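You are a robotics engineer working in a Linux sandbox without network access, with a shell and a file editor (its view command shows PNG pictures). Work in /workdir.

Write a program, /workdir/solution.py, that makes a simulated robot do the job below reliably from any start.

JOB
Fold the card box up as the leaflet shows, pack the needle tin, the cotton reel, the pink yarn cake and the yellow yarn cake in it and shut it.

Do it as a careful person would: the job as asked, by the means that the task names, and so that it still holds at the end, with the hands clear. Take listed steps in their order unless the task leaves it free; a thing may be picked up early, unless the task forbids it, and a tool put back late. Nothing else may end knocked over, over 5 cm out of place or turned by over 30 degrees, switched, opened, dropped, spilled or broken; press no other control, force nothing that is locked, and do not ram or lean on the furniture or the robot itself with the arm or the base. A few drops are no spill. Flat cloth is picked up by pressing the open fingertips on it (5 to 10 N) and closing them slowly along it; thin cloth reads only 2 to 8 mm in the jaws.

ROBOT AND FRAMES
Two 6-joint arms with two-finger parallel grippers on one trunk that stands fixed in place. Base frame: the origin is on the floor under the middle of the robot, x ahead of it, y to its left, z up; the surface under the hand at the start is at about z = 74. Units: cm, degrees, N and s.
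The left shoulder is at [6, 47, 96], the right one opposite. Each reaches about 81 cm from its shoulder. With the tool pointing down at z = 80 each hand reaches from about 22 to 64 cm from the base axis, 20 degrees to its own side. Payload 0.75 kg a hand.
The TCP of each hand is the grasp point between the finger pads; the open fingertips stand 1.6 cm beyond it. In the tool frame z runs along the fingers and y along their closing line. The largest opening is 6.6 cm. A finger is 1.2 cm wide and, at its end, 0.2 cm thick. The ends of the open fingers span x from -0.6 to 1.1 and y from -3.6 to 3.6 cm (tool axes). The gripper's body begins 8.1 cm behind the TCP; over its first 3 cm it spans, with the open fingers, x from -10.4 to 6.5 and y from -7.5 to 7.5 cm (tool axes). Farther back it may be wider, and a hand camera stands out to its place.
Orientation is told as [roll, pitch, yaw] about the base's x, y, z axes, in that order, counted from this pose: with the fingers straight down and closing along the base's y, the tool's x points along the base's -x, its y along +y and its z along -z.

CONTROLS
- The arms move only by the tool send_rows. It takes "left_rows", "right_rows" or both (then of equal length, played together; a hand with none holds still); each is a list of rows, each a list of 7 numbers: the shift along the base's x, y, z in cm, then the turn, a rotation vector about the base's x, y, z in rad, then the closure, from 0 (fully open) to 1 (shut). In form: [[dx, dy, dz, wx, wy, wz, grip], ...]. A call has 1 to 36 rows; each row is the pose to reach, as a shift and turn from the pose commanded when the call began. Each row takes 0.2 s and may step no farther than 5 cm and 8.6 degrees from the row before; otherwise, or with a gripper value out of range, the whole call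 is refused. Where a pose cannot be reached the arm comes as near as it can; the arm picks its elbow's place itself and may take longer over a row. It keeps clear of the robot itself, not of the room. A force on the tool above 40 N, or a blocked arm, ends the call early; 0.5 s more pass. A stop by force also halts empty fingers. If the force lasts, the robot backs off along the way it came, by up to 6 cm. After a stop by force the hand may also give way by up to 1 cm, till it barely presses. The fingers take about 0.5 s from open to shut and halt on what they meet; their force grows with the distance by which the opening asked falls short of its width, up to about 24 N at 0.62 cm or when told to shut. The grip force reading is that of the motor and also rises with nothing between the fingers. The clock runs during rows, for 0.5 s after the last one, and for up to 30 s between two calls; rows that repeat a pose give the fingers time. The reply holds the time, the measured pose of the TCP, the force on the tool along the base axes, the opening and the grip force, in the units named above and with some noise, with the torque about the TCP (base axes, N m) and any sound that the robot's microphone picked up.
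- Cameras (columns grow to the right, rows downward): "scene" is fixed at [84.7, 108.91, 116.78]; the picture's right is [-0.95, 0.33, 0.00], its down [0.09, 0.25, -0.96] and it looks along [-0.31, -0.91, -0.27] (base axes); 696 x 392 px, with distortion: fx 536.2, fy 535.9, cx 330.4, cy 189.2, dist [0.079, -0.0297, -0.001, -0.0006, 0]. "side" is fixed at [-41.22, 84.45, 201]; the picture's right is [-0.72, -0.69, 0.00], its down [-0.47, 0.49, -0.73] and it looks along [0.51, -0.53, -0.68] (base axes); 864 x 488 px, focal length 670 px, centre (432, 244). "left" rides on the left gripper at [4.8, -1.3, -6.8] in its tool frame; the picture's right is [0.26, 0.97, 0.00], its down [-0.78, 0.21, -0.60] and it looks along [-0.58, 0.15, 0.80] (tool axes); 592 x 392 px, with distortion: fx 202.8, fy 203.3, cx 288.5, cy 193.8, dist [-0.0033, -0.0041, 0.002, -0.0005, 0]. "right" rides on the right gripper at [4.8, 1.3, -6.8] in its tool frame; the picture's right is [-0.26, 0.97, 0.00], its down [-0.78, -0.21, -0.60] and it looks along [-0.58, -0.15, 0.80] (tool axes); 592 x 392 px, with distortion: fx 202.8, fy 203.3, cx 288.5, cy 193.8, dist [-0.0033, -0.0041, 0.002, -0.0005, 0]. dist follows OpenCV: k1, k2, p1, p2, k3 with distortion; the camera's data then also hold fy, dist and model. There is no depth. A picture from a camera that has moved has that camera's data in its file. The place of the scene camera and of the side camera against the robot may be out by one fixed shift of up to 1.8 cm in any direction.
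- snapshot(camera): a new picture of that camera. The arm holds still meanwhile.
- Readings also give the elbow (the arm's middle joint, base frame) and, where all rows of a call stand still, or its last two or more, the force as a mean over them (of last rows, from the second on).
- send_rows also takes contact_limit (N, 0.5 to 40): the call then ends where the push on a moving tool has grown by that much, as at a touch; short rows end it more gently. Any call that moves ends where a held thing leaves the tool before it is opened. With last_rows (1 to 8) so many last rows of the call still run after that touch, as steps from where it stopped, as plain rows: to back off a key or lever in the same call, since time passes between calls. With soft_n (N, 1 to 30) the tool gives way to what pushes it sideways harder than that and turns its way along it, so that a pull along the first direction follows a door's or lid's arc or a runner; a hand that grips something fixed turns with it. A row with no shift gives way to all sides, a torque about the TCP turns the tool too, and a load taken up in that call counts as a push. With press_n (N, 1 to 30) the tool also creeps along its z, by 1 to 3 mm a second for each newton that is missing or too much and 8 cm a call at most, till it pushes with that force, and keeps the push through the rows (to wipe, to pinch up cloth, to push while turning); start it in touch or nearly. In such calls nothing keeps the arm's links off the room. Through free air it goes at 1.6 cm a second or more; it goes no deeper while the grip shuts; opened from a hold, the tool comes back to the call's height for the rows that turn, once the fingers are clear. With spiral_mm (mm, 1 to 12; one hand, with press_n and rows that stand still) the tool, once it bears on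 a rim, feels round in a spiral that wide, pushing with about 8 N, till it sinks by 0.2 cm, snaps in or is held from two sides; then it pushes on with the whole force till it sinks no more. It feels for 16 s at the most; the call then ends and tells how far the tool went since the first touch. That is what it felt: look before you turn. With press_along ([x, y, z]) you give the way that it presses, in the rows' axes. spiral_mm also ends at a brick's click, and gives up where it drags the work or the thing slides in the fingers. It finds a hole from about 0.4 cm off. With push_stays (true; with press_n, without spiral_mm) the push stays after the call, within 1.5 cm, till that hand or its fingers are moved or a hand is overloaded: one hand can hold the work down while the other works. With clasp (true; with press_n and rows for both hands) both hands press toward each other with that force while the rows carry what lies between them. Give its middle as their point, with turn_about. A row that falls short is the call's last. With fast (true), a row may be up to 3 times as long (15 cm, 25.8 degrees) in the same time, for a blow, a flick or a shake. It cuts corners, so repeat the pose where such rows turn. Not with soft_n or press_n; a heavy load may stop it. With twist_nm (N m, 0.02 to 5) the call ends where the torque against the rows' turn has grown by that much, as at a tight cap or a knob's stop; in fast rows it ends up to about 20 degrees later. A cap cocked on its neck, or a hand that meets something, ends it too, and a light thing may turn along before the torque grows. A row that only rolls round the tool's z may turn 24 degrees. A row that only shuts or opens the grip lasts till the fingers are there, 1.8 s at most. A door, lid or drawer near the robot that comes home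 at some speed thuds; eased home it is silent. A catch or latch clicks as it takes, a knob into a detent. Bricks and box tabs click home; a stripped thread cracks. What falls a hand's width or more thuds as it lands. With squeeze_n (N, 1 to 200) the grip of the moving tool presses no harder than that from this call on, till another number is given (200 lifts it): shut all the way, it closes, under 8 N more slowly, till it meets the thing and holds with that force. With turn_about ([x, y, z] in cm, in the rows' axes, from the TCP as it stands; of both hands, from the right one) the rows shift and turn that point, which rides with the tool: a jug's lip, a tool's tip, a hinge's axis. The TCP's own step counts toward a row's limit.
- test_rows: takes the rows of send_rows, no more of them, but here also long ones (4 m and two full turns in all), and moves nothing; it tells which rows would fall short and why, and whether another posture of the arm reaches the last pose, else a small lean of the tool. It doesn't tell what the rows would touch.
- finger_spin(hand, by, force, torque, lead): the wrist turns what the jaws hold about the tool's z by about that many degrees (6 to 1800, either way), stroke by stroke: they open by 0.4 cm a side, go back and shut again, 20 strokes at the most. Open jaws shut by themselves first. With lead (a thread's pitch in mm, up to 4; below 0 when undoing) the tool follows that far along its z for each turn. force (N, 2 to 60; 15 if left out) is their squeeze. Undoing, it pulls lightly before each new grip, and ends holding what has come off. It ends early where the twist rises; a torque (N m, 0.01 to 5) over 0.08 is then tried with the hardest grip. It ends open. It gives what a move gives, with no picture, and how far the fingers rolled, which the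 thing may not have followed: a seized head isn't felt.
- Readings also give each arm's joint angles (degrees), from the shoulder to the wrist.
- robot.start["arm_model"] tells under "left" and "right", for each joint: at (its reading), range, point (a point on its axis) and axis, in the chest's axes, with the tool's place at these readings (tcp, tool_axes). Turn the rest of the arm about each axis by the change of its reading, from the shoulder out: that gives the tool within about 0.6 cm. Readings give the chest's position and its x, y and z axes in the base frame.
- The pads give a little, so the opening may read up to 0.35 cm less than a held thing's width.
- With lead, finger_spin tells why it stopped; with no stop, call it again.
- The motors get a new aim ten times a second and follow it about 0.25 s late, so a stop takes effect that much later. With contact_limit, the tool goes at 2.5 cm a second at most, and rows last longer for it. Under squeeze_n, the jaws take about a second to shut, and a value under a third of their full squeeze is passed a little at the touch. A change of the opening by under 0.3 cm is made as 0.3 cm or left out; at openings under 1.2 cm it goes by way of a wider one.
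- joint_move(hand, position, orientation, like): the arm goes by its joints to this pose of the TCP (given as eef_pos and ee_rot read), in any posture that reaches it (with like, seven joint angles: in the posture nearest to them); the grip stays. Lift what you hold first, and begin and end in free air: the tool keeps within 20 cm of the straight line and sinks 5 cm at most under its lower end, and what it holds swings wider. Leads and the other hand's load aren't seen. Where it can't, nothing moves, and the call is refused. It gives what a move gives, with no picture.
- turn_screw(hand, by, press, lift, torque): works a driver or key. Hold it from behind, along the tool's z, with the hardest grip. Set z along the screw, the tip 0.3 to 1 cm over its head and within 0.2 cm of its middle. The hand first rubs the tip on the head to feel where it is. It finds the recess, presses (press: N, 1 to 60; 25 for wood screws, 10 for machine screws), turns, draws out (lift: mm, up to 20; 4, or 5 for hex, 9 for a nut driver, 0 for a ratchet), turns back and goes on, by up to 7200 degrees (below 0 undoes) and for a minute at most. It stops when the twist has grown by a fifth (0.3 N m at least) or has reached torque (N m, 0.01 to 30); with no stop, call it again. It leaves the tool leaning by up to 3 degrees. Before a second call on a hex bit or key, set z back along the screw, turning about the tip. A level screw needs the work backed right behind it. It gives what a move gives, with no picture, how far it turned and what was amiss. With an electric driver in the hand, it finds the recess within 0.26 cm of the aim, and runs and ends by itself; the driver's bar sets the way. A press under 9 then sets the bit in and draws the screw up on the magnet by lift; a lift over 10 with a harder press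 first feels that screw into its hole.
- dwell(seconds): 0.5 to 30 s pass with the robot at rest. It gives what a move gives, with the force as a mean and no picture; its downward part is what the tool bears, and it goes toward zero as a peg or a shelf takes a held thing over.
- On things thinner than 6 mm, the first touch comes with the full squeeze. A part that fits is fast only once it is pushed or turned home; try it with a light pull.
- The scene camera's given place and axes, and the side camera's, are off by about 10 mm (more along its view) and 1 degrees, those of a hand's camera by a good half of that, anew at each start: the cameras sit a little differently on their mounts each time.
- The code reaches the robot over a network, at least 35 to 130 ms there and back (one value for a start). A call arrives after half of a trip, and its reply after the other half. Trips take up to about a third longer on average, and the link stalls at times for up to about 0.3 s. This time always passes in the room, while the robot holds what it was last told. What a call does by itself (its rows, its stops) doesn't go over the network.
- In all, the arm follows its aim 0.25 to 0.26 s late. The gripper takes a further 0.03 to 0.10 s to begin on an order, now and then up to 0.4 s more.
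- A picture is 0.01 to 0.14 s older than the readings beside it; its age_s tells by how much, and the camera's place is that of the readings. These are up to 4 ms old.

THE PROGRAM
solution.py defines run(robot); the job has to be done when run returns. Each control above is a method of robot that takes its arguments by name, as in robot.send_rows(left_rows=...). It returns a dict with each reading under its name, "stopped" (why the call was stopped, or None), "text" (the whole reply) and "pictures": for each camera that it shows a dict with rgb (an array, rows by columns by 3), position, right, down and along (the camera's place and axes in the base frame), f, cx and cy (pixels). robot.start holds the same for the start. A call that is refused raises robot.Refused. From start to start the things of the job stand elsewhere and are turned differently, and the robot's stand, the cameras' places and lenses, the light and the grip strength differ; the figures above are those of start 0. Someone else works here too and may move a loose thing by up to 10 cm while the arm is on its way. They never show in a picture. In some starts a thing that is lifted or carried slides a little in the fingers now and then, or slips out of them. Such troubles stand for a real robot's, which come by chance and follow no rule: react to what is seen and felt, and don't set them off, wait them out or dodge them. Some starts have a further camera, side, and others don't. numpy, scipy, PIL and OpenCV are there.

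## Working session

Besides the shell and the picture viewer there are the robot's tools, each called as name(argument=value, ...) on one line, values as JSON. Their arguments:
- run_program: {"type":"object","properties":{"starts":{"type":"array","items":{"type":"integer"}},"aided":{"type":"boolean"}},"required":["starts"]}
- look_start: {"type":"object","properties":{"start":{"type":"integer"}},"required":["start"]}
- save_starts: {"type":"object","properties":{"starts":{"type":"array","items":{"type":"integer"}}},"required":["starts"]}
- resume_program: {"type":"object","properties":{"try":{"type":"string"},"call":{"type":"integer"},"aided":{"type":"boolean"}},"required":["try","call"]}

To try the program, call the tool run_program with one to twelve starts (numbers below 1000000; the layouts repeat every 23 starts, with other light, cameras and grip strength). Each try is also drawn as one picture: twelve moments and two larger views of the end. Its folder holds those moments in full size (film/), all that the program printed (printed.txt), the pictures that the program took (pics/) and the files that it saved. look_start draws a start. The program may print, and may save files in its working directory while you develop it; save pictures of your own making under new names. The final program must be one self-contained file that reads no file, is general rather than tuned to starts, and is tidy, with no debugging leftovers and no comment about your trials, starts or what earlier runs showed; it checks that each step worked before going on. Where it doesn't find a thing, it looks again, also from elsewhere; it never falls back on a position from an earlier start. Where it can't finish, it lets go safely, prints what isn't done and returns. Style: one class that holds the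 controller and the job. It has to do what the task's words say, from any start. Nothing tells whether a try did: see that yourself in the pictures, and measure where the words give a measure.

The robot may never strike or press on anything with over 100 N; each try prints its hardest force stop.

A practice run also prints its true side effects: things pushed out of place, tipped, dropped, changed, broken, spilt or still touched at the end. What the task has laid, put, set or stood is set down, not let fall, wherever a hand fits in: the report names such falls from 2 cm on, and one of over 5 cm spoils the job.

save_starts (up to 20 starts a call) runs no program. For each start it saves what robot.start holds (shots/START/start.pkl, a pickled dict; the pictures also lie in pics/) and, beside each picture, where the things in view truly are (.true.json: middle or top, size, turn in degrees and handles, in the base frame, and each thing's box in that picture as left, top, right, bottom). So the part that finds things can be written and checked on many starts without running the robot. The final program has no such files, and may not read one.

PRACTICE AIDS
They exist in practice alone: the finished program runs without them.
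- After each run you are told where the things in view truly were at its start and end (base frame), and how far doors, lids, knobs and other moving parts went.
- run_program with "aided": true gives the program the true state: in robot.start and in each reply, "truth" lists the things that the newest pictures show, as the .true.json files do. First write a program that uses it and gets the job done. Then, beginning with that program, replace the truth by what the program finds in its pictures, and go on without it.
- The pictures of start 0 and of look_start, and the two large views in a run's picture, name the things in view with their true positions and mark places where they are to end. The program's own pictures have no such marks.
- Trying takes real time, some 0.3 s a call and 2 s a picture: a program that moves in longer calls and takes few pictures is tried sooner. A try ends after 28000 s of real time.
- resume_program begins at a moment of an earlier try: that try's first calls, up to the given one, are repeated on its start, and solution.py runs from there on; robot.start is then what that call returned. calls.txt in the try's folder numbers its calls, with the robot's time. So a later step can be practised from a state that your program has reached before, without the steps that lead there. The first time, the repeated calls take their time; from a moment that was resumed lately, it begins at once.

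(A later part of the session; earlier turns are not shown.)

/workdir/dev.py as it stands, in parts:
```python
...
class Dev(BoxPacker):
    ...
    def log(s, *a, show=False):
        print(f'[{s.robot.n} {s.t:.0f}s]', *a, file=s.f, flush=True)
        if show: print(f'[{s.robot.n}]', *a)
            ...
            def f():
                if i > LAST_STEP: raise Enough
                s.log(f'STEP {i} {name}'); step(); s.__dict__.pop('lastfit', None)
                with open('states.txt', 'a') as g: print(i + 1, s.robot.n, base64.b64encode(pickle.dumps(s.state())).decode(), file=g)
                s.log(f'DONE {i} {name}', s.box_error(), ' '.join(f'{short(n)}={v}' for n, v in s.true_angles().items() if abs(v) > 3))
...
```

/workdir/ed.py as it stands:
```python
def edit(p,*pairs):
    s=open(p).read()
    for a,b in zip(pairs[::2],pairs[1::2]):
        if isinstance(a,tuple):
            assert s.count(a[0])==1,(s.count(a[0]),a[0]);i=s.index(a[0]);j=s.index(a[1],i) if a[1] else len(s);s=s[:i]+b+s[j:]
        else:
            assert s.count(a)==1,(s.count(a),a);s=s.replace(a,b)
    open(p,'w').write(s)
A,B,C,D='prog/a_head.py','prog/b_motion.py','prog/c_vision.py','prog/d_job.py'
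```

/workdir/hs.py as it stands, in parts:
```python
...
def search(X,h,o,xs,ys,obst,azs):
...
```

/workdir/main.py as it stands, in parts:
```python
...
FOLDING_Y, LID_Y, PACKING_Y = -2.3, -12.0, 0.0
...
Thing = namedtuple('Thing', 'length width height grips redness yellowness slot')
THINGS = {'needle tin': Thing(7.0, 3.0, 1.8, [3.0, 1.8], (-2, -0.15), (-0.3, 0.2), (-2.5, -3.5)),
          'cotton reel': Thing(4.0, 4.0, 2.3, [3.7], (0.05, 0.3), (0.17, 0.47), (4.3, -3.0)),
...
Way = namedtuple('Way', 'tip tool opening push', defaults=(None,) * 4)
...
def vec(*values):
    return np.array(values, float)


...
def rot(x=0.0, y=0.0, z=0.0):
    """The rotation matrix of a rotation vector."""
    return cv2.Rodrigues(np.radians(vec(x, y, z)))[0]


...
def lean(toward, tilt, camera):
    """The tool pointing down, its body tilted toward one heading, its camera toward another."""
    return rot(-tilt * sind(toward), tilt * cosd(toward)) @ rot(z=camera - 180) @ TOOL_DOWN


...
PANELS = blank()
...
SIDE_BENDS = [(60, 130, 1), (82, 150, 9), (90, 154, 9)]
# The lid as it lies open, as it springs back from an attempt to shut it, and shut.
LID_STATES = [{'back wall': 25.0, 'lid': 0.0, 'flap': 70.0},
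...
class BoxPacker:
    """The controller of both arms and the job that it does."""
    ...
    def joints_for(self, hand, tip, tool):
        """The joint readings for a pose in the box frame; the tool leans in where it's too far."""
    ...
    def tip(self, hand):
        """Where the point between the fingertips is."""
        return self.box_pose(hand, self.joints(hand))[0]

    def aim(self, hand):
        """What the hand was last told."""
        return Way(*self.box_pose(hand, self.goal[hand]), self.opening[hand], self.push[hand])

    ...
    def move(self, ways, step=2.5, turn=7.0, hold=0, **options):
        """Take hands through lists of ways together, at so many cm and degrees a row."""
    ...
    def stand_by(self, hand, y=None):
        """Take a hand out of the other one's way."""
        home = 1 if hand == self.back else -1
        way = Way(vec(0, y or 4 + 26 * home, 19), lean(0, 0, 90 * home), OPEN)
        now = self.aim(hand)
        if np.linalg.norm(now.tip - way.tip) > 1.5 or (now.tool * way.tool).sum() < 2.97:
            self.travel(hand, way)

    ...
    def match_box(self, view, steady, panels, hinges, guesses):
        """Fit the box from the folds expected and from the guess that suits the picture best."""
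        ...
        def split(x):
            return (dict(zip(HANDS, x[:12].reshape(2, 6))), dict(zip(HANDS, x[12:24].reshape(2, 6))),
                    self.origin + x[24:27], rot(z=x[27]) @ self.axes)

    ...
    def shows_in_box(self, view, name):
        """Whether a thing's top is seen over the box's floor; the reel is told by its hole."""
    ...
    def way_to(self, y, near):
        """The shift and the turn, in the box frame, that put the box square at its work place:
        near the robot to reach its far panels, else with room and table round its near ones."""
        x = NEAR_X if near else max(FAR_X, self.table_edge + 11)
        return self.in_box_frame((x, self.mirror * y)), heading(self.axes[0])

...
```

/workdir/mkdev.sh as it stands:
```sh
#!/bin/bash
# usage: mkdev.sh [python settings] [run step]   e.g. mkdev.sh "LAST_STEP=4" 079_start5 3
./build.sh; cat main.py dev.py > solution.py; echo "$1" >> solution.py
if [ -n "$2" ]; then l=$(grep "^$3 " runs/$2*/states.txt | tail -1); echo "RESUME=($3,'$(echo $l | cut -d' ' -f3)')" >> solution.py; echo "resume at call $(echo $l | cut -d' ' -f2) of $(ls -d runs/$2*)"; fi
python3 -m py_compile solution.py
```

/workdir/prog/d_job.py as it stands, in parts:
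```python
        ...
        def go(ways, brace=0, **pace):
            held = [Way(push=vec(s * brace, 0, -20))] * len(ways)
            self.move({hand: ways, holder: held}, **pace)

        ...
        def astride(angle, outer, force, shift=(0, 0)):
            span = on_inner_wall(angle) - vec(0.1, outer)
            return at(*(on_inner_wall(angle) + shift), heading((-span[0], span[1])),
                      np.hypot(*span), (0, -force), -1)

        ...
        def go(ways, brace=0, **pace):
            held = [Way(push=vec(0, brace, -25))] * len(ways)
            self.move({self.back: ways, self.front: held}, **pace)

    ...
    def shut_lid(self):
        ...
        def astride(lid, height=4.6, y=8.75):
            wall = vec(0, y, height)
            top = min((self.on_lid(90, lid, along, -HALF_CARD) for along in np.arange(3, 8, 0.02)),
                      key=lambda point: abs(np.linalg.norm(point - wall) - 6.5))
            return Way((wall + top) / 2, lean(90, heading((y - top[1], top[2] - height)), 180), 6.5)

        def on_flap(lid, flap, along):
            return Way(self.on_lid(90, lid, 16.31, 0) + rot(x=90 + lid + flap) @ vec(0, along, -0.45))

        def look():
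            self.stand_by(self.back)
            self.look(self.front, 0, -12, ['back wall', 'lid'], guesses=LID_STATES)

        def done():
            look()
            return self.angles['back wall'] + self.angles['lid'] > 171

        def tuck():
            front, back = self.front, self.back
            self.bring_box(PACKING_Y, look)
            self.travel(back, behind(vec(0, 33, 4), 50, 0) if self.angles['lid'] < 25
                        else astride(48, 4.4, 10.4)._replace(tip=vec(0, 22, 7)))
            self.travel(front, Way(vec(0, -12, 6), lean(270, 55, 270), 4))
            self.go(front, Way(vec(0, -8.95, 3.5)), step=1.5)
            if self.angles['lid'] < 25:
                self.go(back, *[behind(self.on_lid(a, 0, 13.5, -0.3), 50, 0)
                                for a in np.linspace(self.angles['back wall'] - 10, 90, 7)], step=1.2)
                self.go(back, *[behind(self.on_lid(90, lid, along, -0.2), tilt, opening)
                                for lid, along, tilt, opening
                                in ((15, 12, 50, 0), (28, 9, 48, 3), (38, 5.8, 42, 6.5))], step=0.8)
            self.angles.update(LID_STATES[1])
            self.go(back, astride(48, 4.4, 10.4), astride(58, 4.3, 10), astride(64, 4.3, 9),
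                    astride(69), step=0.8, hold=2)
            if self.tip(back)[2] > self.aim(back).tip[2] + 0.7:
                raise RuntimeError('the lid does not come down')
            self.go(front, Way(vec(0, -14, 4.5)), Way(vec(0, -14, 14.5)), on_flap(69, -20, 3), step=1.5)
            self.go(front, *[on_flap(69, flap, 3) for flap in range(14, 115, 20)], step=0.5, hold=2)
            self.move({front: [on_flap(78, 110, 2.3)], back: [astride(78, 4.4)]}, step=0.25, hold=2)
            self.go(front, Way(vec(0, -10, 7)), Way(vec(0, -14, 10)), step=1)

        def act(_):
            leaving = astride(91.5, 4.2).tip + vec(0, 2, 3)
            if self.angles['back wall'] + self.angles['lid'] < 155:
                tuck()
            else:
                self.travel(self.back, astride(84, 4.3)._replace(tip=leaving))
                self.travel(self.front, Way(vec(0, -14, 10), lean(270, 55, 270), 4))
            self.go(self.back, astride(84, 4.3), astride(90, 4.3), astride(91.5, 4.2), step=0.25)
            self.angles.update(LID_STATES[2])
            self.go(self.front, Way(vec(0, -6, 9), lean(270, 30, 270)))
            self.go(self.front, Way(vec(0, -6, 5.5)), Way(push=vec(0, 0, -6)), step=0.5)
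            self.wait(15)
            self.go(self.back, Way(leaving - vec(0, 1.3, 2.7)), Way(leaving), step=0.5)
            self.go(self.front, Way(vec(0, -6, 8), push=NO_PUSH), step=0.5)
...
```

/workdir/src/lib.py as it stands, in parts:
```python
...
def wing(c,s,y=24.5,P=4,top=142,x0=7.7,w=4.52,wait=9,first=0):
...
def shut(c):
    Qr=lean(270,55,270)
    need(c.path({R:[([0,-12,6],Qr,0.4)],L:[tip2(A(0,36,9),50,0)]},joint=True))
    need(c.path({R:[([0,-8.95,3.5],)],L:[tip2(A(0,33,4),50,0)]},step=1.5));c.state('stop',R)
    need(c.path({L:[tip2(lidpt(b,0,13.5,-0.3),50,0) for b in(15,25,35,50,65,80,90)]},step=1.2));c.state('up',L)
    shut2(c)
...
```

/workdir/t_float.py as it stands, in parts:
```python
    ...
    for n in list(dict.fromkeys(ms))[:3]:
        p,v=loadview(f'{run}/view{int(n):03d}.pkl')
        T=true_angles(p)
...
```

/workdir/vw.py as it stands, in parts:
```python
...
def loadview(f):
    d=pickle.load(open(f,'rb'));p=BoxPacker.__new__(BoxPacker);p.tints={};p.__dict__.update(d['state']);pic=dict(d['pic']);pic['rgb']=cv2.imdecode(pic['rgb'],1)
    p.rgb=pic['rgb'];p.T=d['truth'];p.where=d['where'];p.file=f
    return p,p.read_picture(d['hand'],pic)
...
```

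```bash
cd /workdir && grep -E "LOOK|MISHAP" runs/104_start110/log.txt | cut -c1-190; ls runs/104_start110/*.pkl | tail -2; cat > tuck_stats.py <<'E'
import re,glob,sys
for p in sys.argv[1:]:
  for d in sorted(glob.glob('runs/'+p+'*')):
    try: L=open(d+'/log.txt').read().split('\n')
    except: continue
    A={}; out=[]; on=False
    for l in L:
        for k,v in re.findall(r'(back wall|lid|flap|wing[+-]1)=(-?[\d.]+)',l): A[k]=float(v)
        if 'STEP 16' in l: on=True
        if on and re.search(r'\] tuck:',l):
            ds=re.findall(r'[LR]\[([^\]]*)\] d\[([^\]]*)\]',l)
            back=[x for x in ds if float(x[0].split()[1])>0]
            dz=back[0][1].split()[2] if back else ''
            if A.get('lid',0)>50: out.append(f"{A.get('lid',0):.0f}/{A.get('flap',0):.0f}({dz})")
    if out: print(d[5:].ljust(13),' '.join(out[:8]), 'end',A.get('lid'),A.get('flap'))
E
python3 tuck_stats.py 086 088 093 094
```

```text
[471 1014s] LOOK ok=True share 0.92 n=139 sig [0.02 0.03 0.19] box [40.22 -0.64 73.92] err [-0.38 -0.54] yaw -0.4 err -0.4 back wall 51±1.7/49.5 lid 51±2.3/53.5
[493 1078s] LOOK ok=True share 0.90 n=139 sig [0.02 0.03 0.19] box [40.74 -1.47 73.92] err [-0.46 -0.67] yaw -0.2 err -0.2 back wall 51±1.5/86.6 lid 53±2.1/55.1
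[507 1102s] LOOK ok=True share 0.70 n=172 sig [0.03 0.03 0.2 ] box [39.7  -0.13 73.92] err [-0.4  -0.63] yaw 0.6 err -0.4 back wall 52±1.9/49.3 lid 51±2.5/54.6
[527 1165s] LOOK ok=True share 0.89 n=123 sig [0.02 0.04 0.2 ] box [39.99 -0.94 73.92] err [-0.31 -0.64] yaw 0.7 err -0.3 back wall 54±1.8/86.6 lid 50±2.4/55.5
[548 1228s] LOOK ok=True share 0.89 n=108 sig [0.02 0.04 0.2 ] box [40.4  -1.99 73.92] err [-0.4  -0.59] yaw 3.1 err 0.1 back wall 53±1.6/86.5 lid 51±2.2/55.4
[562 1254s] LOOK ok=True share 0.70 n=169 sig [0.03 0.03 0.21] box [39.59 -0.17 73.92] err [-0.51 -0.57] yaw 0.3 err 0.3 back wall 52±1.4/49.5 lid 53±1.6/55.2
[582 1315s] LOOK ok=True share 0.82 n=114 sig [0.02 0.04 0.21] box [39.99 -0.94 73.92] err [-0.41 -0.64] yaw 0.8 err -0.2 back wall 54±1.8/86.6 lid 50±2.4/55.4
[603 1379s] LOOK ok=True share 0.80 n=108 sig [0.03 0.04 0.21] box [40.28 -1.88 73.92] err [-0.42 -0.68] yaw 1.5 err 0.5 back wall 53±1.8/86.6 lid 51±2.4/55.4
[617 1404s] LOOK ok=True share 0.70 n=171 sig [0.03 0.03 0.22] box [39.64 -0.2  73.92] err [-0.46 -0.6 ] yaw 0.2 err 0.2 back wall 51±1.5/49.4 lid 53±1.6/55.1
[637 1466s] LOOK ok=False share 0.46 n=72 sig [0.04 0.04 0.42] box [39.64 -0.2  73.92] err [-0.96  0.4 ] yaw 0.2 err -1.8 back wall 88±7.0/86.6 lid 88±7.1/59.7
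[637 1466s] LOOK ok=False share 0.46 n=72 sig [0.04 0.04 0.42] box [40.   -1.   73.92] err [-0.6 -0.4] yaw 0.2 err -1.8 back wall 88±7.0/86.6 lid 88±7.1/59.7
[639 1468s] LOOK ok=False share 0.42 n=69 sig [0.04 0.04 0.43] box [39.64 -0.2  73.92] err [-0.96  0.4 ] yaw 0.2 err -1.8 back wall 88±7.0/86.6 lid 88±7.1/59.7
[639 1468s] LOOK ok=False share 0.42 n=69 sig [0.04 0.04 0.43] box [40.   -1.   73.92] err [-0.6 -0.4] yaw 0.2 err -1.8 back wall 88±7.0/86.6 lid 88±7.1/59.7
[641 1471s] LOOK ok=False share 0.62 n=123 sig [0.03 0.04 0.24] box [39.64 -0.2  73.92] err [-0.96  0.4 ] yaw 0.2 err -1.8 back wall 77±1.2/82.2 lid 99±1.3/59.7
[641 1471s] LOOK ok=False share 0.60 n=119 sig [0.03 0.04 0.23] box [40.   -1.   73.92] err [-0.6 -0.4] yaw 0.2 err -1.8 back wall 77±1.2/82.2 lid 99±1.3/59.7
[643 1474s] LOOK ok=True share 0.68 n=135 sig [0.07 0.03 0.24] box [40.25 -1.21 73.92] err [-0.35 -0.61] yaw 1.6 err -0.4 back wall 79±0.5/82.2 lid 97±1.0/59.7
runs/104_start110/view641.pkl
runs/104_start110/view643.pkl
086_start10   68/74(0.1) 68/74(0.2) 68/107(0.1) 77/102(0.1) 77/97(0.1) end 92.4 87.3
086_start11   68/74(0.2) 68/74(0.2) 68/107(0.2) 76/105(0.3) 76/97(0.3) end 92.4 87.4
086_start13   68/74(0.2) 68/74(0.2) 68/102(0.2) 76/102(0.3) 76/97(0.3) end 92.6 87.2
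086_start14   69/72(0.) 68/72(0.1) 68/106(0.1) 77/103(0.3) 77/96(0.3) end 92.8 87.0
086_start15   69/74(0.1) 69/74(0.2) 69/105(0.2) 76/103(0.2) 76/97(0.3) end 92.4 87.3
086_start17   68/74(0.1) 68/74(0.1) 68/106(0.1) 76/102(0.3) 76/97(0.3) end 92.7 87.1
086_start18   68/73(0.1) 68/73(0.2) 68/111(0.2) 76/109(0.3) 76/97(0.3) end 92.5 87.3
086_start19   68/73(0.1) 68/73(0.2) 68/108(0.2) 76/103(0.3) 76/97(0.3) end 92.5 87.3
086_start20   68/74(0.2) 68/74(0.2) 68/109(0.2) 77/109(0.2) 77/97(0.2) end 92.3 87.4
086_start21   67/74(0.1) 67/74(0.2) 67/108(0.3) 77/103(0.3) 77/96(0.3) end 92.4 87.3
088_start1    69/74(0.1) 69/74(0.1) 69/108(0.2) 78/106(0.1) 78/97(0.1) end 92.6 87.2
088_start16   66/73(0.2) 66/73(0.1) 66/105(0.2) 75/102(0.3) 75/97(0.3) end 92.8 86.9
088_start2    67/74(0.2) 67/74(0.2) 67/104(0.2) 76/102(0.1) 76/97(0.2) end 92.5 87.3
088_start22   67/74(0.2) 67/74(0.3) 67/106(0.2) 76/101(0.3) 76/97(0.3) end 92.4 87.3
088_start3    68/75(0.) 68/75(0.1) 68/105(0.1) 75/105(0.3) 75/97(0.3) end 92.4 87.4
088_start5    68/75(0.2) 68/75(0.2) 68/106(0.1) 76/102(0.2) 76/97(0.2) end 92.2 87.5
088_start6    68/73(0.2) 68/73(0.2) 68/104(0.1) 76/104(0.2) 76/97(0.3) end 92.6 87.2
088_start7    68/74(0.1) 68/74(0.1) 68/108(0.2) 76/108(0.2) 76/97(0.2) end 92.6 87.2
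088_start8    68/74(0.2) 68/74(0.2) 68/106(0.2) 76/104(0.3) 76/97(0.3) end 92.5 87.3
088_start9    68/75(0.2) 67/75(0.3) 67/108(0.3) 78/108(0.2) 78/96(0.2) end 92.5 87.3
093_start24   68/74(0.1) 68/74(0.1) 68/106(0.2) 77/103(0.2) 77/97(0.3) end 92.3 87.5
093_start25   68/74(0.2) 68/74(0.1) 68/106(0.2) 77/105(0.3) 77/97(0.2) end 92.5 87.2
093_start27   69/75(0.1) 69/75(0.1) 69/107(0.1) 75/103(0.4) 75/97(0.3) end 92.4 87.3
093_start30   68/73(0.2) 68/73(0.3) 68/108(0.2) 77/109(0.2) 77/97(0.2) end 92.7 87.1
093_start32   69/74(0.1) 69/74(0.2) 69/108(0.1) 78/105(0.2) 78/97(0.1) end 92.5 87.2
093_start36   67/74(0.3) 67/74(0.3) 67/105(0.3) 76/101(0.2) 76/97(0.3) end 92.5 87.3
093_start38   68/75(0.1) 68/75(0.2) 68/107(0.2) 76/104(0.3) 76/97(0.3) end 92.5 87.3
093_start40   68/74(0.1) 68/74(0.1) 68/106(0.2) 77/103(0.2) 77/97(0.2) end 92.6 87.2
093_start42   69/74(0.2) 69/74(0.2) 69/108(0.2) 76/108(0.4) 76/97(0.3) end 92.4 87.3
093_start44   66/74(0.2) 66/74(0.2) 66/106(0.3) 76/103(0.2) 76/97(0.3) end 92.5 87.3
094_start23   69/74(0.1) 69/74(0.2) 69/106(0.2) 78/105(0.1) 78/97(0.1) end 92.6 87.2
094_start29   68/73(0.2) 68/73(0.2) 68/105(0.2) 77/105(0.3) 77/97(0.2) end 92.5 87.2
094_start49   68/75(0.1) 68/75(0.1) 68/106(0.1) 77/102(0.2) 77/97(0.2) end 92.1 87.6
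094_start51   69/74(0.1) 69/74(0.2) 69/108(0.2) 76/106(0.4) 76/97(0.3) end 92.7 87.1
094_start54   67/74(0.2) 67/74(0.3) 67/106(0.2) 76/102(0.2) 76/97(0.3) end 92.6 87.2
094_start56   68/74(0.2) 68/74(0.2) 68/104(0.2) 77/100(0.2) 77/97(0.2) end 92.6 87.2
094_start57   67/73(0.2) 67/73(0.3) 67/105(0.3) 76/102(0.4) 76/96(0.3) end 92.8 87.0
094_start58   69/74(0.2) 68/74(0.2) 68/109(0.2) 76/109(0.3) 76/97(0.3) end 92.6 87.2
094_start60   68/74(0.) 68/74(0.1) 68/106(0.1) 76/106(0.2) 76/97(0.1) end 92.4 87.4
094_start62   67/73(0.3) 67/73(0.2) 67/104(0.3) 77/100(0.3) 77/97(0.2) end 92.8 86.9
094_start64   68/75(0.1) 68/75(0.2) 68/110(0.2) 75/108(0.3) 75/97(0.3) end 92.5 87.3
094_start66   67/74(0.2) 67/74(0.3) 67/107(0.3) 76/104(0.3) 76/96(0.2) end 92.4 87.4
```

```bash
cd /workdir && for d in runs/08[68]_* runs/09[346]_*; do grep -q "DONE 16" $d/log.txt && sed -n '/STEP 16/,$p' $d/log.txt | grep LOOK | tail -1 | awk '{printf "%s/%s/%s/%s ", $6,$7,$(NF-2),$NF}' | sed 's/±[0-9.]*\/[0-9.]*//g'; done; echo; cat t_look.py; python3 vw.py r 3 runs/104_start110/view637.pkl runs/104_start110/view641.pkl runs/104_start110/view643.pkl runs/096_start110/view491.pkl runs/104_start110/view471.pkl runs/104_start110/view507.pkl
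```

```text
0.82/n=129/86/88 0.79/n=130/85/89 0.84/n=168/86/88 0.90/n=144/87/87 0.90/n=179/83/91 0.86/n=167/83/91 0.80/n=130/85/88 0.93/n=185/85/92 0.81/n=123/82/92 0.82/n=129/86/87 0.91/n=190/86/89 0.87/n=201/86/89 0.87/n=201/85/88 0.91/n=179/81/94 0.90/n=182/85/90 0.91/n=164/85/91 0.87/n=210/85/89 0.84/n=192/86/89 0.89/n=153/85/90 0.90/n=152/86/89 0.96/n=180/87/88 0.91/n=197/85/90 0.88/n=175/84/91 0.90/n=202/86/90 0.92/n=158/84/92 0.90/n=170/86/90 0.94/n=185/86/89 0.95/n=185/85/90 0.93/n=174/80/95 0.84/n=170/84/92 0.90/n=167/83/92 0.89/n=205/85/90 0.89/n=189/86/90 0.94/n=163/86/89 0.86/n=185/85/91 0.91/n=150/84/91 0.83/n=148/84/90 0.91/n=165/85/90 0.95/n=177/87/90 0.90/n=188/88/89 0.92/n=158/85/91 0.95/n=198/85/90 0.88/n=150/84/91 
from vw import *
import re,collections
from multiprocessing import Pool
def long(n): return (n[:-2],int(n[-2:])) if n[-1]=='1' else n
def one(job):
    f,hs=job
    p,v=loadview(f); hinges=[h for h,_ in hs]; panels=tuple(PANELS); guesses=[{n:a} for n in hinges for a in range(0,111,5)]
    for s in (1,-1): p.angles['wing',s]=min(p.angles['wing',s],96.5)
    h=hinges[0]
    if h[0]=='side': panels=[q for q in PANELS if q[0] not in ('front ear','back ear')]
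    elif h[0] in('front ear','back ear'): panels=[q for q in PANELS if q==h or q[0]!=h[0]]; guesses=[{h:a} for a in range(-50,111,5)]
    elif h[0]=='wing' or h=='flap': panels=LID_PANELS
    elif len(hinges)==2: guesses=LID_STATES
    def carried(name): return name is not None and (name in hinges or carried(PANELS[name].parent))
    steady=[n for n in panels if not carried(n)]
    fits=[];orig=p.fit_box
    def fb(*a,**k):
        r=orig(*a,**k);fits.append(r);return r
    p.fit_box=fb
    ok=p.match_box(v,steady,panels,hinges,guesses)
    sh=[x.share for x in fits if x.origin is p.origin] or [fits[-1].share]
    return f,hinges[-1],ok,p.angles[hinges[-1]]-hs[-1][1],hs[-1][1],sh[0]
if __name__=='__main__':
    cv2.setNumThreads(1)
    jobs={}
    for pre in sys.argv[1:]:
      for run in sorted(glob.glob(f'runs/{pre}*')):
        for l in open(run+'/log.txt'):
            m=re.match(r'\[(\d+) \d+s\] LOOK.* yaw \S+ err \S+ (.*)',l)
            if m:
                hs=[(long(a.strip()),float(b)) for a,b in re.findall(r'([a-z +\-1]+?) -?\d+±[\d.]+/(-?[\d.]+)',m.group(2))]
                if hs: jobs.setdefault(f'{run}/view{int(m.group(1)):03d}.pkl',hs)
    R=Pool().map(one,list(jobs.items()))
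    st=collections.defaultdict(list)
    for r in R: st[r[1] if isinstance(r[1],str) else r[1][0]].append(r)
    for k,v in st.items():
        e=np.array([abs(r[3]) for r in v if r[2]]); sh=np.array([r[5] for r in v])
        print(k,len(v),'fail',sum(not r[2] for r in v),'err',np.percentile(e,[50,90,99,100]).round(1),'share',np.percentile(sh,[1,10,50]).round(2))
        print('   ',[(r[0][5:-4].replace('start','').replace('view',''),r[4],round(r[3]),round(r[5],2)) for r in v if not r[2] or abs(r[3])>7][:14])
```

View /workdir/v/m.png

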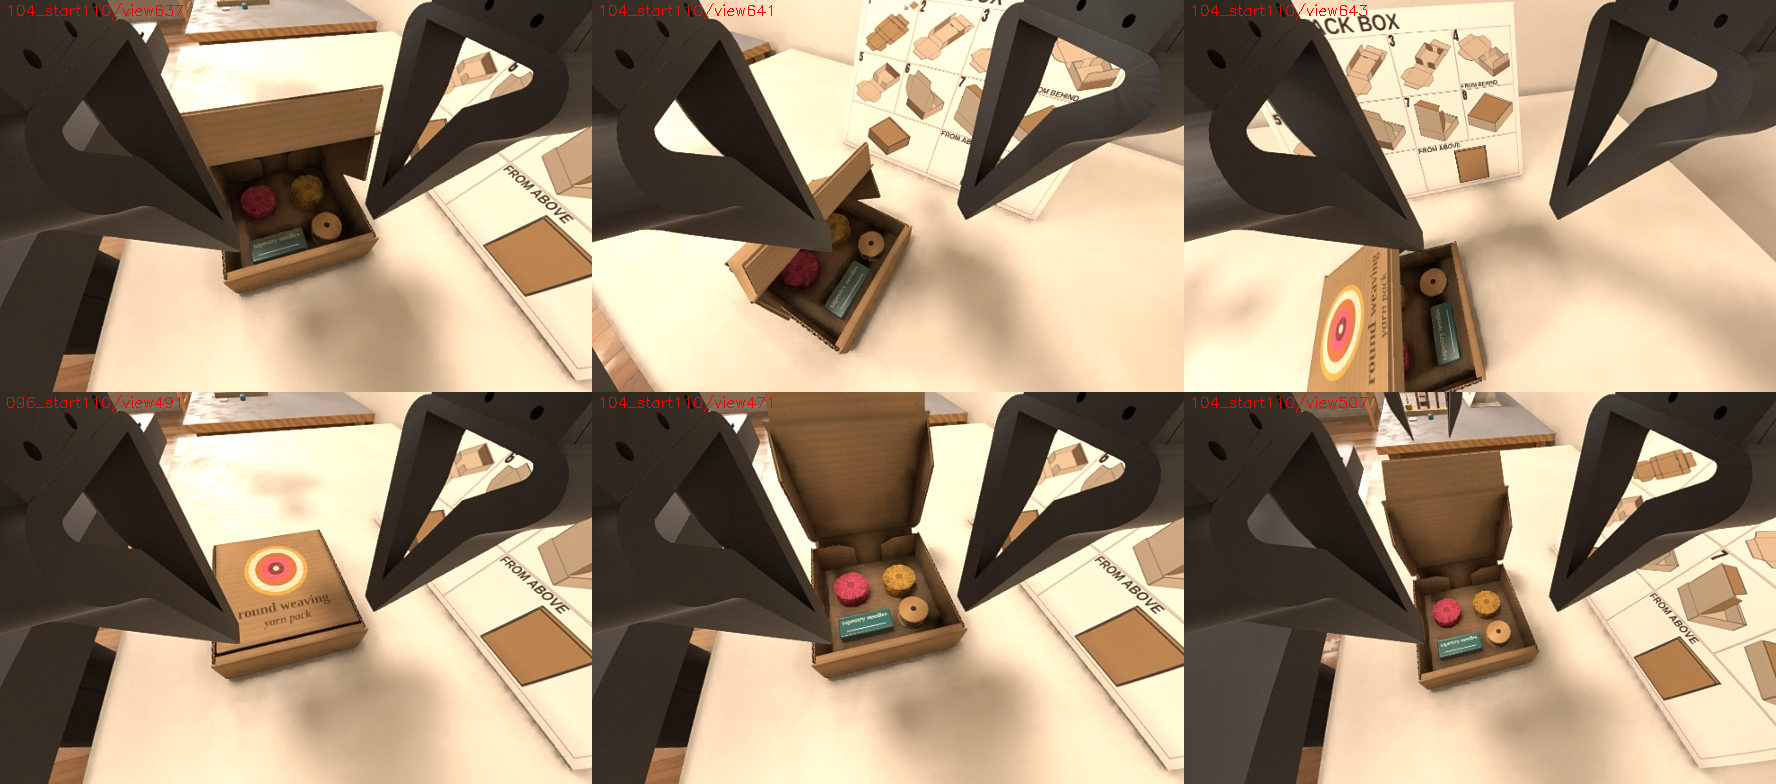

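```bash
cd /workdir && python3 - <<'E'
from ed import *
edit(A, ('# The lid as it lies open', 'LID_PANELS'), '''# The lid as it lies open, as it springs back from an attempt to shut it, ajar and shut.
LID_STATES = [{'back wall': wall, 'lid': lid, 'flap': flap}
              for wall, lid, flap in ((25, 0, 70), (54, 48, 60), (85, 62, 40), (89, 89, 90))]
''')
edit(D,
('''        def look():
            self.stand_by(self.back)
            self.look(self.front, 0, -12,''', '        def tuck():'),
'''        def look():
            self.stand_by(self.back)
            return self.look(self.front, 0, -12, ['back wall', 'lid'], guesses=LID_STATES)

        def done():
            covered = not self.shows_in_box(look(), 'needle tin')
            return covered and self.angles['back wall'] + self.angles['lid'] > 171

        def check_lid_is_down():
            if self.tip(self.back)[2] > self.aim(self.back).tip[2] + 0.65:
                raise RuntimeError('the lid does not come down')

''',
('''            if self.tip(back)[2] > self.aim(back).tip[2] + 0.7:''', '''            self.go(front, Way(vec(0, -10, 7)),'''),
'''            check_lid_is_down()
            self.go(front, Way(vec(0, -13, 4.5)), Way(vec(0, -13, 11.5)), on_flap(69, 30, 3), step=1.2)
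            self.go(front, *[on_flap(69, flap, 3) for flap in (55, 75, 95, 114)], step=0.5, hold=2)
            self.move({front: [on_flap(76, 111, 2.6), on_flap(80, 106, 1.8)],
                       back: [astride(76, 4.4), astride(80, 4.4)]}, step=0.25, hold=2)
            check_lid_is_down()
''',
"self.angles.update(LID_STATES[2])", "self.angles.update(LID_STATES[-1])")
E
./mkdev.sh "MAX_MISHAPS=8;FRESH=True" 096_start110 16; sed -n '/def shut_lid/,/def steps/p' prog/d_job.py
cat > t_tmp.py <<'E'
from vw import *
import re
from multiprocessing import Pool
def one(f):
    p,v=loadview(f)
    hinges=['back wall','lid']
    def carried(name): return name is not None and (name in hinges or carried(PANELS[name].parent))
    steady=[n for n in PANELS if not carried(n)]
    ok=p.match_box(v,steady,tuple(PANELS),hinges,LID_STATES)
    return f[5:-4],ok,round(p.angles['back wall']),round(p.angles['lid']),bool(p.shows_in_box(v,'needle tin'))
if __name__=='__main__':
    cv2.setNumThreads(1)
    jobs=[]
    for pre in ('086','088','093','094','096','104'):
      for run in sorted(glob.glob(f'runs/{pre}*')):
        t=open(run+'/log.txt').read()
        if 'STEP 16' in t:
            jobs+=[f'{run}/view{int(n):03d}.pkl' for n in dict.fromkeys(re.findall(r'\[(\d+) \d+s\] LOOK',t[t.index('STEP 16'):]))]
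    R=Pool().map(one,jobs)
    import collections
    print(collections.Counter((r[1],(r[2]+r[3])//15*15,r[4]) for r in R if not r[0].startswith('104')))
    print([r for r in R if r[0].startswith('104')])
    print(min(r[2]+r[3] for r in R if r[2]+r[3]>150 and not r[0].startswith('104')))
E
python3 t_tmp.py
```

```text
resume at call 468 of runs/096_start110
    def shut_lid(self):
        """Raise the back wall, fold the lid over it and tuck the flap in behind the front wall."""
        def behind(tip, tilt, opening):
            return Way(tip + vec(0, cosd(tilt), -sind(tilt)) * opening / 2, lean(90, tilt, 180),
                       opening)

        def astride(lid, height=4.6, y=8.75):
            wall = vec(0, y, height)
            top = min((self.on_lid(90, lid, along, -HALF_CARD) for along in np.arange(3, 8, 0.02)),
                      key=lambda point: abs(np.linalg.norm(point - wall) - 6.5))
            return Way((wall + top) / 2, lean(90, heading((y - top[1], top[2] - height)), 180), 6.5)

        def on_flap(lid, flap, along):
            return Way(self.on_lid(90, lid, 16.31, 0) + rot(x=90 + lid + flap) @ vec(0, along, -0.45))

        def look():
            self.stand_by(self.back)
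            return self.look(self.front, 0, -12, ['back wall', 'lid'], guesses=LID_STATES)

        def done():
            covered = not self.shows_in_box(look(), 'needle tin')
            return covered and self.angles['back wall'] + self.angles['lid'] > 171

        def check_lid_is_down():
            if self.tip(self.back)[2] > self.aim(self.back).tip[2] + 0.65:
                raise RuntimeError('the lid does not come down')

        def tuck():
            front, back = self.front, self.back
            self.bring_box(PACKING_Y, look)
            self.travel(back, behind(vec(0, 33, 4), 50, 0) if self.angles['lid'] < 25
                        else astride(48, 4.4, 10.4)._replace(tip=vec(0, 22, 7)))
            self.travel(front, Way(vec(0, -12, 6), lean(270, 55, 270), 4))
            self.go(front, Way(vec(0, -8.95, 3.5)), step=1.5)
            if self.angles['lid'] < 25:
                self.go(back, *[behind(self.on_lid(a, 0, 13.5, -0.3), 50, 0)
                                for a in np.linspace(self.angles['back wall'] - 10, 90, 7)], step=1.2)
                self.go(back, *[behind(self.on_lid(90, lid, along, -0.2), tilt, opening)
                                for lid, along, tilt, opening
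                                in ((15, 12, 50, 0), (28, 9, 48, 3), (38, 5.8, 42, 6.5))], step=0.8)
            self.angles.update(LID_STATES[1])
            self.go(back, astride(48, 4.4, 10.4), astride(58, 4.3, 10), astride(64, 4.3, 9),
                    astride(69), step=0.8, hold=2)
            check_lid_is_down()
            self.go(front, Way(vec(0, -13, 4.5)), Way(vec(0, -13, 11.5)), on_flap(69, 30, 3), step=1.2)
            self.go(front, *[on_flap(69, flap, 3) for flap in (55, 75, 95, 114)], step=0.5, hold=2)
            self.move({front: [on_flap(76, 111, 2.6), on_flap(80, 106, 1.8)],
                       back: [astride(76, 4.4), astride(80, 4.4)]}, step=0.25, hold=2)
            check_lid_is_down()
            self.go(front, Way(vec(0, -10, 7)), Way(vec(0, -14, 10)), step=1)

        def act(_):
            leaving = astride(91.5, 4.2).tip + vec(0, 2, 3)
            if self.angles['back wall'] + self.angles['lid'] < 155:
                tuck()
            else:
                self.travel(self.back, astride(84, 4.3)._replace(tip=leaving))
                self.travel(self.front, Way(vec(0, -14, 10), lean(270, 55, 270), 4))
            self.go(self.back, astride(84, 4.3), astride(90, 4.3), astride(91.5, 4.2), step=0.25)
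            self.angles.update(LID_STATES[-1])
            self.go(self.front, Way(vec(0, -6, 9), lean(270, 30, 270)))
            self.go(self.front, Way(vec(0, -6, 5.5)), Way(push=vec(0, 0, -6)), step=0.5)
            self.wait(15)
            self.go(self.back, Way(leaving - vec(0, 1.3, 2.7)), Way(leaving), step=0.5)
            self.go(self.front, Way(vec(0, -6, 8), push=NO_PUSH), step=0.5)
        self.until(done, act, 6)
        self.stand_by(self.front)

    # The job.

    def steps(self):
Counter({(True, 165, False): 43, (True, 15, True): 40, (True, 30, True): 4})
[('104_start110/view471', True, 51, 51, True), ('104_start110/view493', True, 51, 53, True), ('104_start110/view507', True, 52, 51, True), ('104_start110/view527', True, 54, 50, True), ('104_start110/view548', True, 53, 51, True), ('104_start110/view562', True, 52, 53, True), ('104_start110/view582', True, 54, 50, True), ('104_start110/view603', True, 53, 51, True), ('104_start110/view617', True, 51, 53, True), ('104_start110/view637', False, 89, 89, True), ('104_start110/view639', False, 89, 89, True), ('104_start110/view641', False, 89, 89, True), ('104_start110/view643', True, 79, 97, True)]
173
```

resume_program(try="095_start110", call=474, aided=true)

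```text
start 110: the program ran to its end; ended at 1015 s after 26 calls; force stops 0; side effects: none; picture: runs/105_start110/film.png
truly, at the start (base frame, cm): card box middle [34.1, -6.0, 74.1], turned 7.0 degrees; needle tin middle [43.1, -38.1, 74.9], turned -24.0 degrees; card box inside top [34.0, -5.9, 74.3], turned 7.0 degrees; cotton reel middle [57.8, -33.6, 75.1], turned -144.0 degrees; pink yarn cake middle [53.7, 36.9, 75.2], turned -73.0 degrees; yellow yarn cake middle [28.3, 36.7, 75.2], turned 173.0 degrees; card box right lid wing middle [41.2, 17.4, 74.1], turned to 0.0 degrees (shut 90.0, open 0.0); card box lid middle [31.5, 16.0, 74.1], turned to 0.0 degrees (shut 90.0, open 0.0); card box right back ear middle [43.5, 6.4, 74.1], turned to 0.0 degrees (shut 90.0, open 0.0); card box back wall middle [32.8, 5.2, 74.1], turned to -0.0 degrees (shut 90.0, open 0.0); card box lid flap middle [30.4, 26.2, 74.1], turned to 0.0 degrees (shut 90.0, open 0.0); card box left lid wing middle [21.8, 15.2, 74.1], turned to 0.0 degrees (shut 90.0, open 0.0); card box front wall middle [35.3, -17.3, 74.1], turned to -0.0 degrees (shut 90.0, open 0.0); card box wall top middle [35.7, -20.2, 74.1], turned to -0.0 degrees (shut 90.0, open 0.0); card box left front ear middle [24.6, -18.4, 74.1], turned to -0.0 degrees (shut 90.0, open 0.0); card box inner wall middle [36.0, -23.2, 74.1], turned to -0.0 degrees (shut 90.0, open 0.0)
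truly, at the end (base frame, cm): card box middle [39.9, -0.1, 74.1], turned 0.0 degrees; needle tin middle [37.4, -3.6, 75.2], turned 1.0 degrees; card box inside top [39.9, 0.0, 74.3], turned 0.0 degrees; cotton reel middle [43.9, -3.3, 75.4], turned -143.0 degrees; pink yarn cake middle [36.3, 2.5, 75.5], turned -72.0 degrees; yellow yarn cake middle [43.5, 2.5, 75.5], turned -176.0 degrees; card box wall top middle [39.9, -8.5, 79.5], turned to 85.3 degrees (shut 90.0, open 0.0); card box front wall middle [39.9, -8.8, 76.8], turned to 89.5 degrees (shut 90.0, open 0.0); card box inner wall middle [39.9, -8.1, 76.9], turned to 93.9 degrees (shut 90.0, open 0.0); card box lid flap middle [39.9, -7.7, 77.1], turned to 87.0 degrees (shut 90.0, open 0.0); card box left front ear middle [34.7, -8.5, 76.8], turned to 89.6 degrees (shut 90.0, open 0.0); card box lid middle [39.8, 0.6, 79.4], turned to 92.7 degrees (shut 90.0, open 0.0); card box back wall middle [39.8, 8.6, 76.8], turned to 87.7 degrees (shut 90.0, open 0.0); card box left back ear middle [34.6, 8.2, 76.8], turned to 89.5 degrees (shut 90.0, open 0.0); card box right back ear middle [45.0, 8.2, 76.8], turned to 89.5 degrees (shut 90.0, open 0.0); card box left lid wing middle [32.3, 0.2, 77.3], turned to 93.0 degrees (shut 90.0, open 0.0)
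truly, parts that move: card box right lid wing turns from 90 (shut) to 0 (open) degrees: 0 at the start, 0 to 95.3 on the way, 95.2 at the end; card box lid turns from 90 (shut) to 0 (open) degrees: 0 at the start, -1.3 to 92.7 on the way, 92.7 at the end; card box right back ear turns from 90 (shut) to 0 (open) degrees: 0 at the start, 0 to 90 on the way, 89.5 at the end; card box back wall turns from 90 (shut) to 0 (open) degrees: -0 at the start, -0 to 90.5 on the way, 87.7 at the end; card box lid flap turns from 90 (shut) to 0 (open) degrees: 0 at the start, 0 to 109.8 on the way, 87 at the end; card box left lid wing turns from 90 (shut) to 0 (open) degrees: 0 at the start, 0 to 93.1 on the way, 93 at the end; card box front wall turns from 90 (shut) to 0 (open) degrees: -0 at the start, -0 to 89.6 on the way, 89.5 at the end; card box wall top turns from 90 (shut) to 0 (open) degrees: -0 at the start, -0 to 86 on the way, 85.3 at the end
The box is folded, packed and shut.
t=1015 front wall=89.5 wall top=85.3 inner wall=93.9 back wall=87.7 lid=92.7 flap=87.0 side+1=90.5 back ear+1=89.5 wing+1=95.2 side-1=89.9 front ear-1=89.6 back ear-1=89.5 wing-1=93.0
```

```bash
cd /workdir && python3 tuck_stats.py 105; cat > t_tmp.py <<'E'
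import pickle, base64, numpy as np, glob, re
from main import *
np.set_printoptions(precision=1, suppress=True, linewidth=200)
S = {}
for d in sorted(glob.glob('runs/08[68]_*') + glob.glob('runs/09[34]_*')):
    l = open(d + '/states.txt').readline().split()
    S[int(d.split('start')[1]) % 23] = pickle.loads(base64.b64decode(l[2]))
print(len(S))
for tilt in (25, 15, 8, 0):
    rows = []
    for k, st in sorted(S.items()):
        b = BoxPacker.__new__(BoxPacker); b.__dict__.update(st)
        shift, turn = b.way_to(FOLDING_Y, True)
        for hand, y in ((b.back, 18), (b.front, -4)):
            J = np.array([b.joints_for(hand, 1.15 * p * shift + rot(z=1.3 * p * turn) @ vec(0, y, 0.45), lean(90 * np.sign(y), tilt, 90 * np.sign(y))) for p in np.linspace(0, 1, 7)])
            rows.append((k, y, J[:, 4].min(), np.abs(J[:, 3]).max(), np.ptp(J[:, 3])))
    R = np.array(rows)
    print(tilt, 'min j5', np.sort(R[:, 2])[:8], 'ptp j4', np.sort(R[:, 4])[-5:], R[np.argsort(R[:, 2])[:4], :2].tolist())
E
python3 t_tmp.py
```

```text
105_start110  68/73(0.) 67/73(0.2) 67/110(0.2) 77/103(0.3) 77/97(0.3) end 92.7 87.0
23
25 min j5 [ 6.7  8.9  9.4 11.1 11.1 11.6 12.2 12.5] ptp j4 [21.2 25.  31.  34.1 36.1] [[3.0, -4.0], [2.0, -4.0], [9.0, -4.0], [10.0, 18.0]]
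15 min j5 [15.8 20.5 20.9 23.  23.3 24.5 24.9 25.4] ptp j4 [ 7.6  8.4  8.9 10.3 12.7] [[11.0, 18.0], [21.0, 18.0], [3.0, -4.0], [12.0, 18.0]]
8 min j5 [22.6 30.  31.5 32.8 33.4 33.4 34.1 34.6] ptp j4 [3.5 3.6 3.7 3.9 4.1] [[11.0, 18.0], [21.0, 18.0], [3.0, -4.0], [12.0, 18.0]]
0 min j5 [32.  41.2 41.3 41.9 42.3 42.9 43.5 43.5] ptp j4 [0.  0.  0.  0.  0.1] [[11.0, 18.0], [21.0, 18.0], [6.0, 18.0], [2.0, 18.0]]
```

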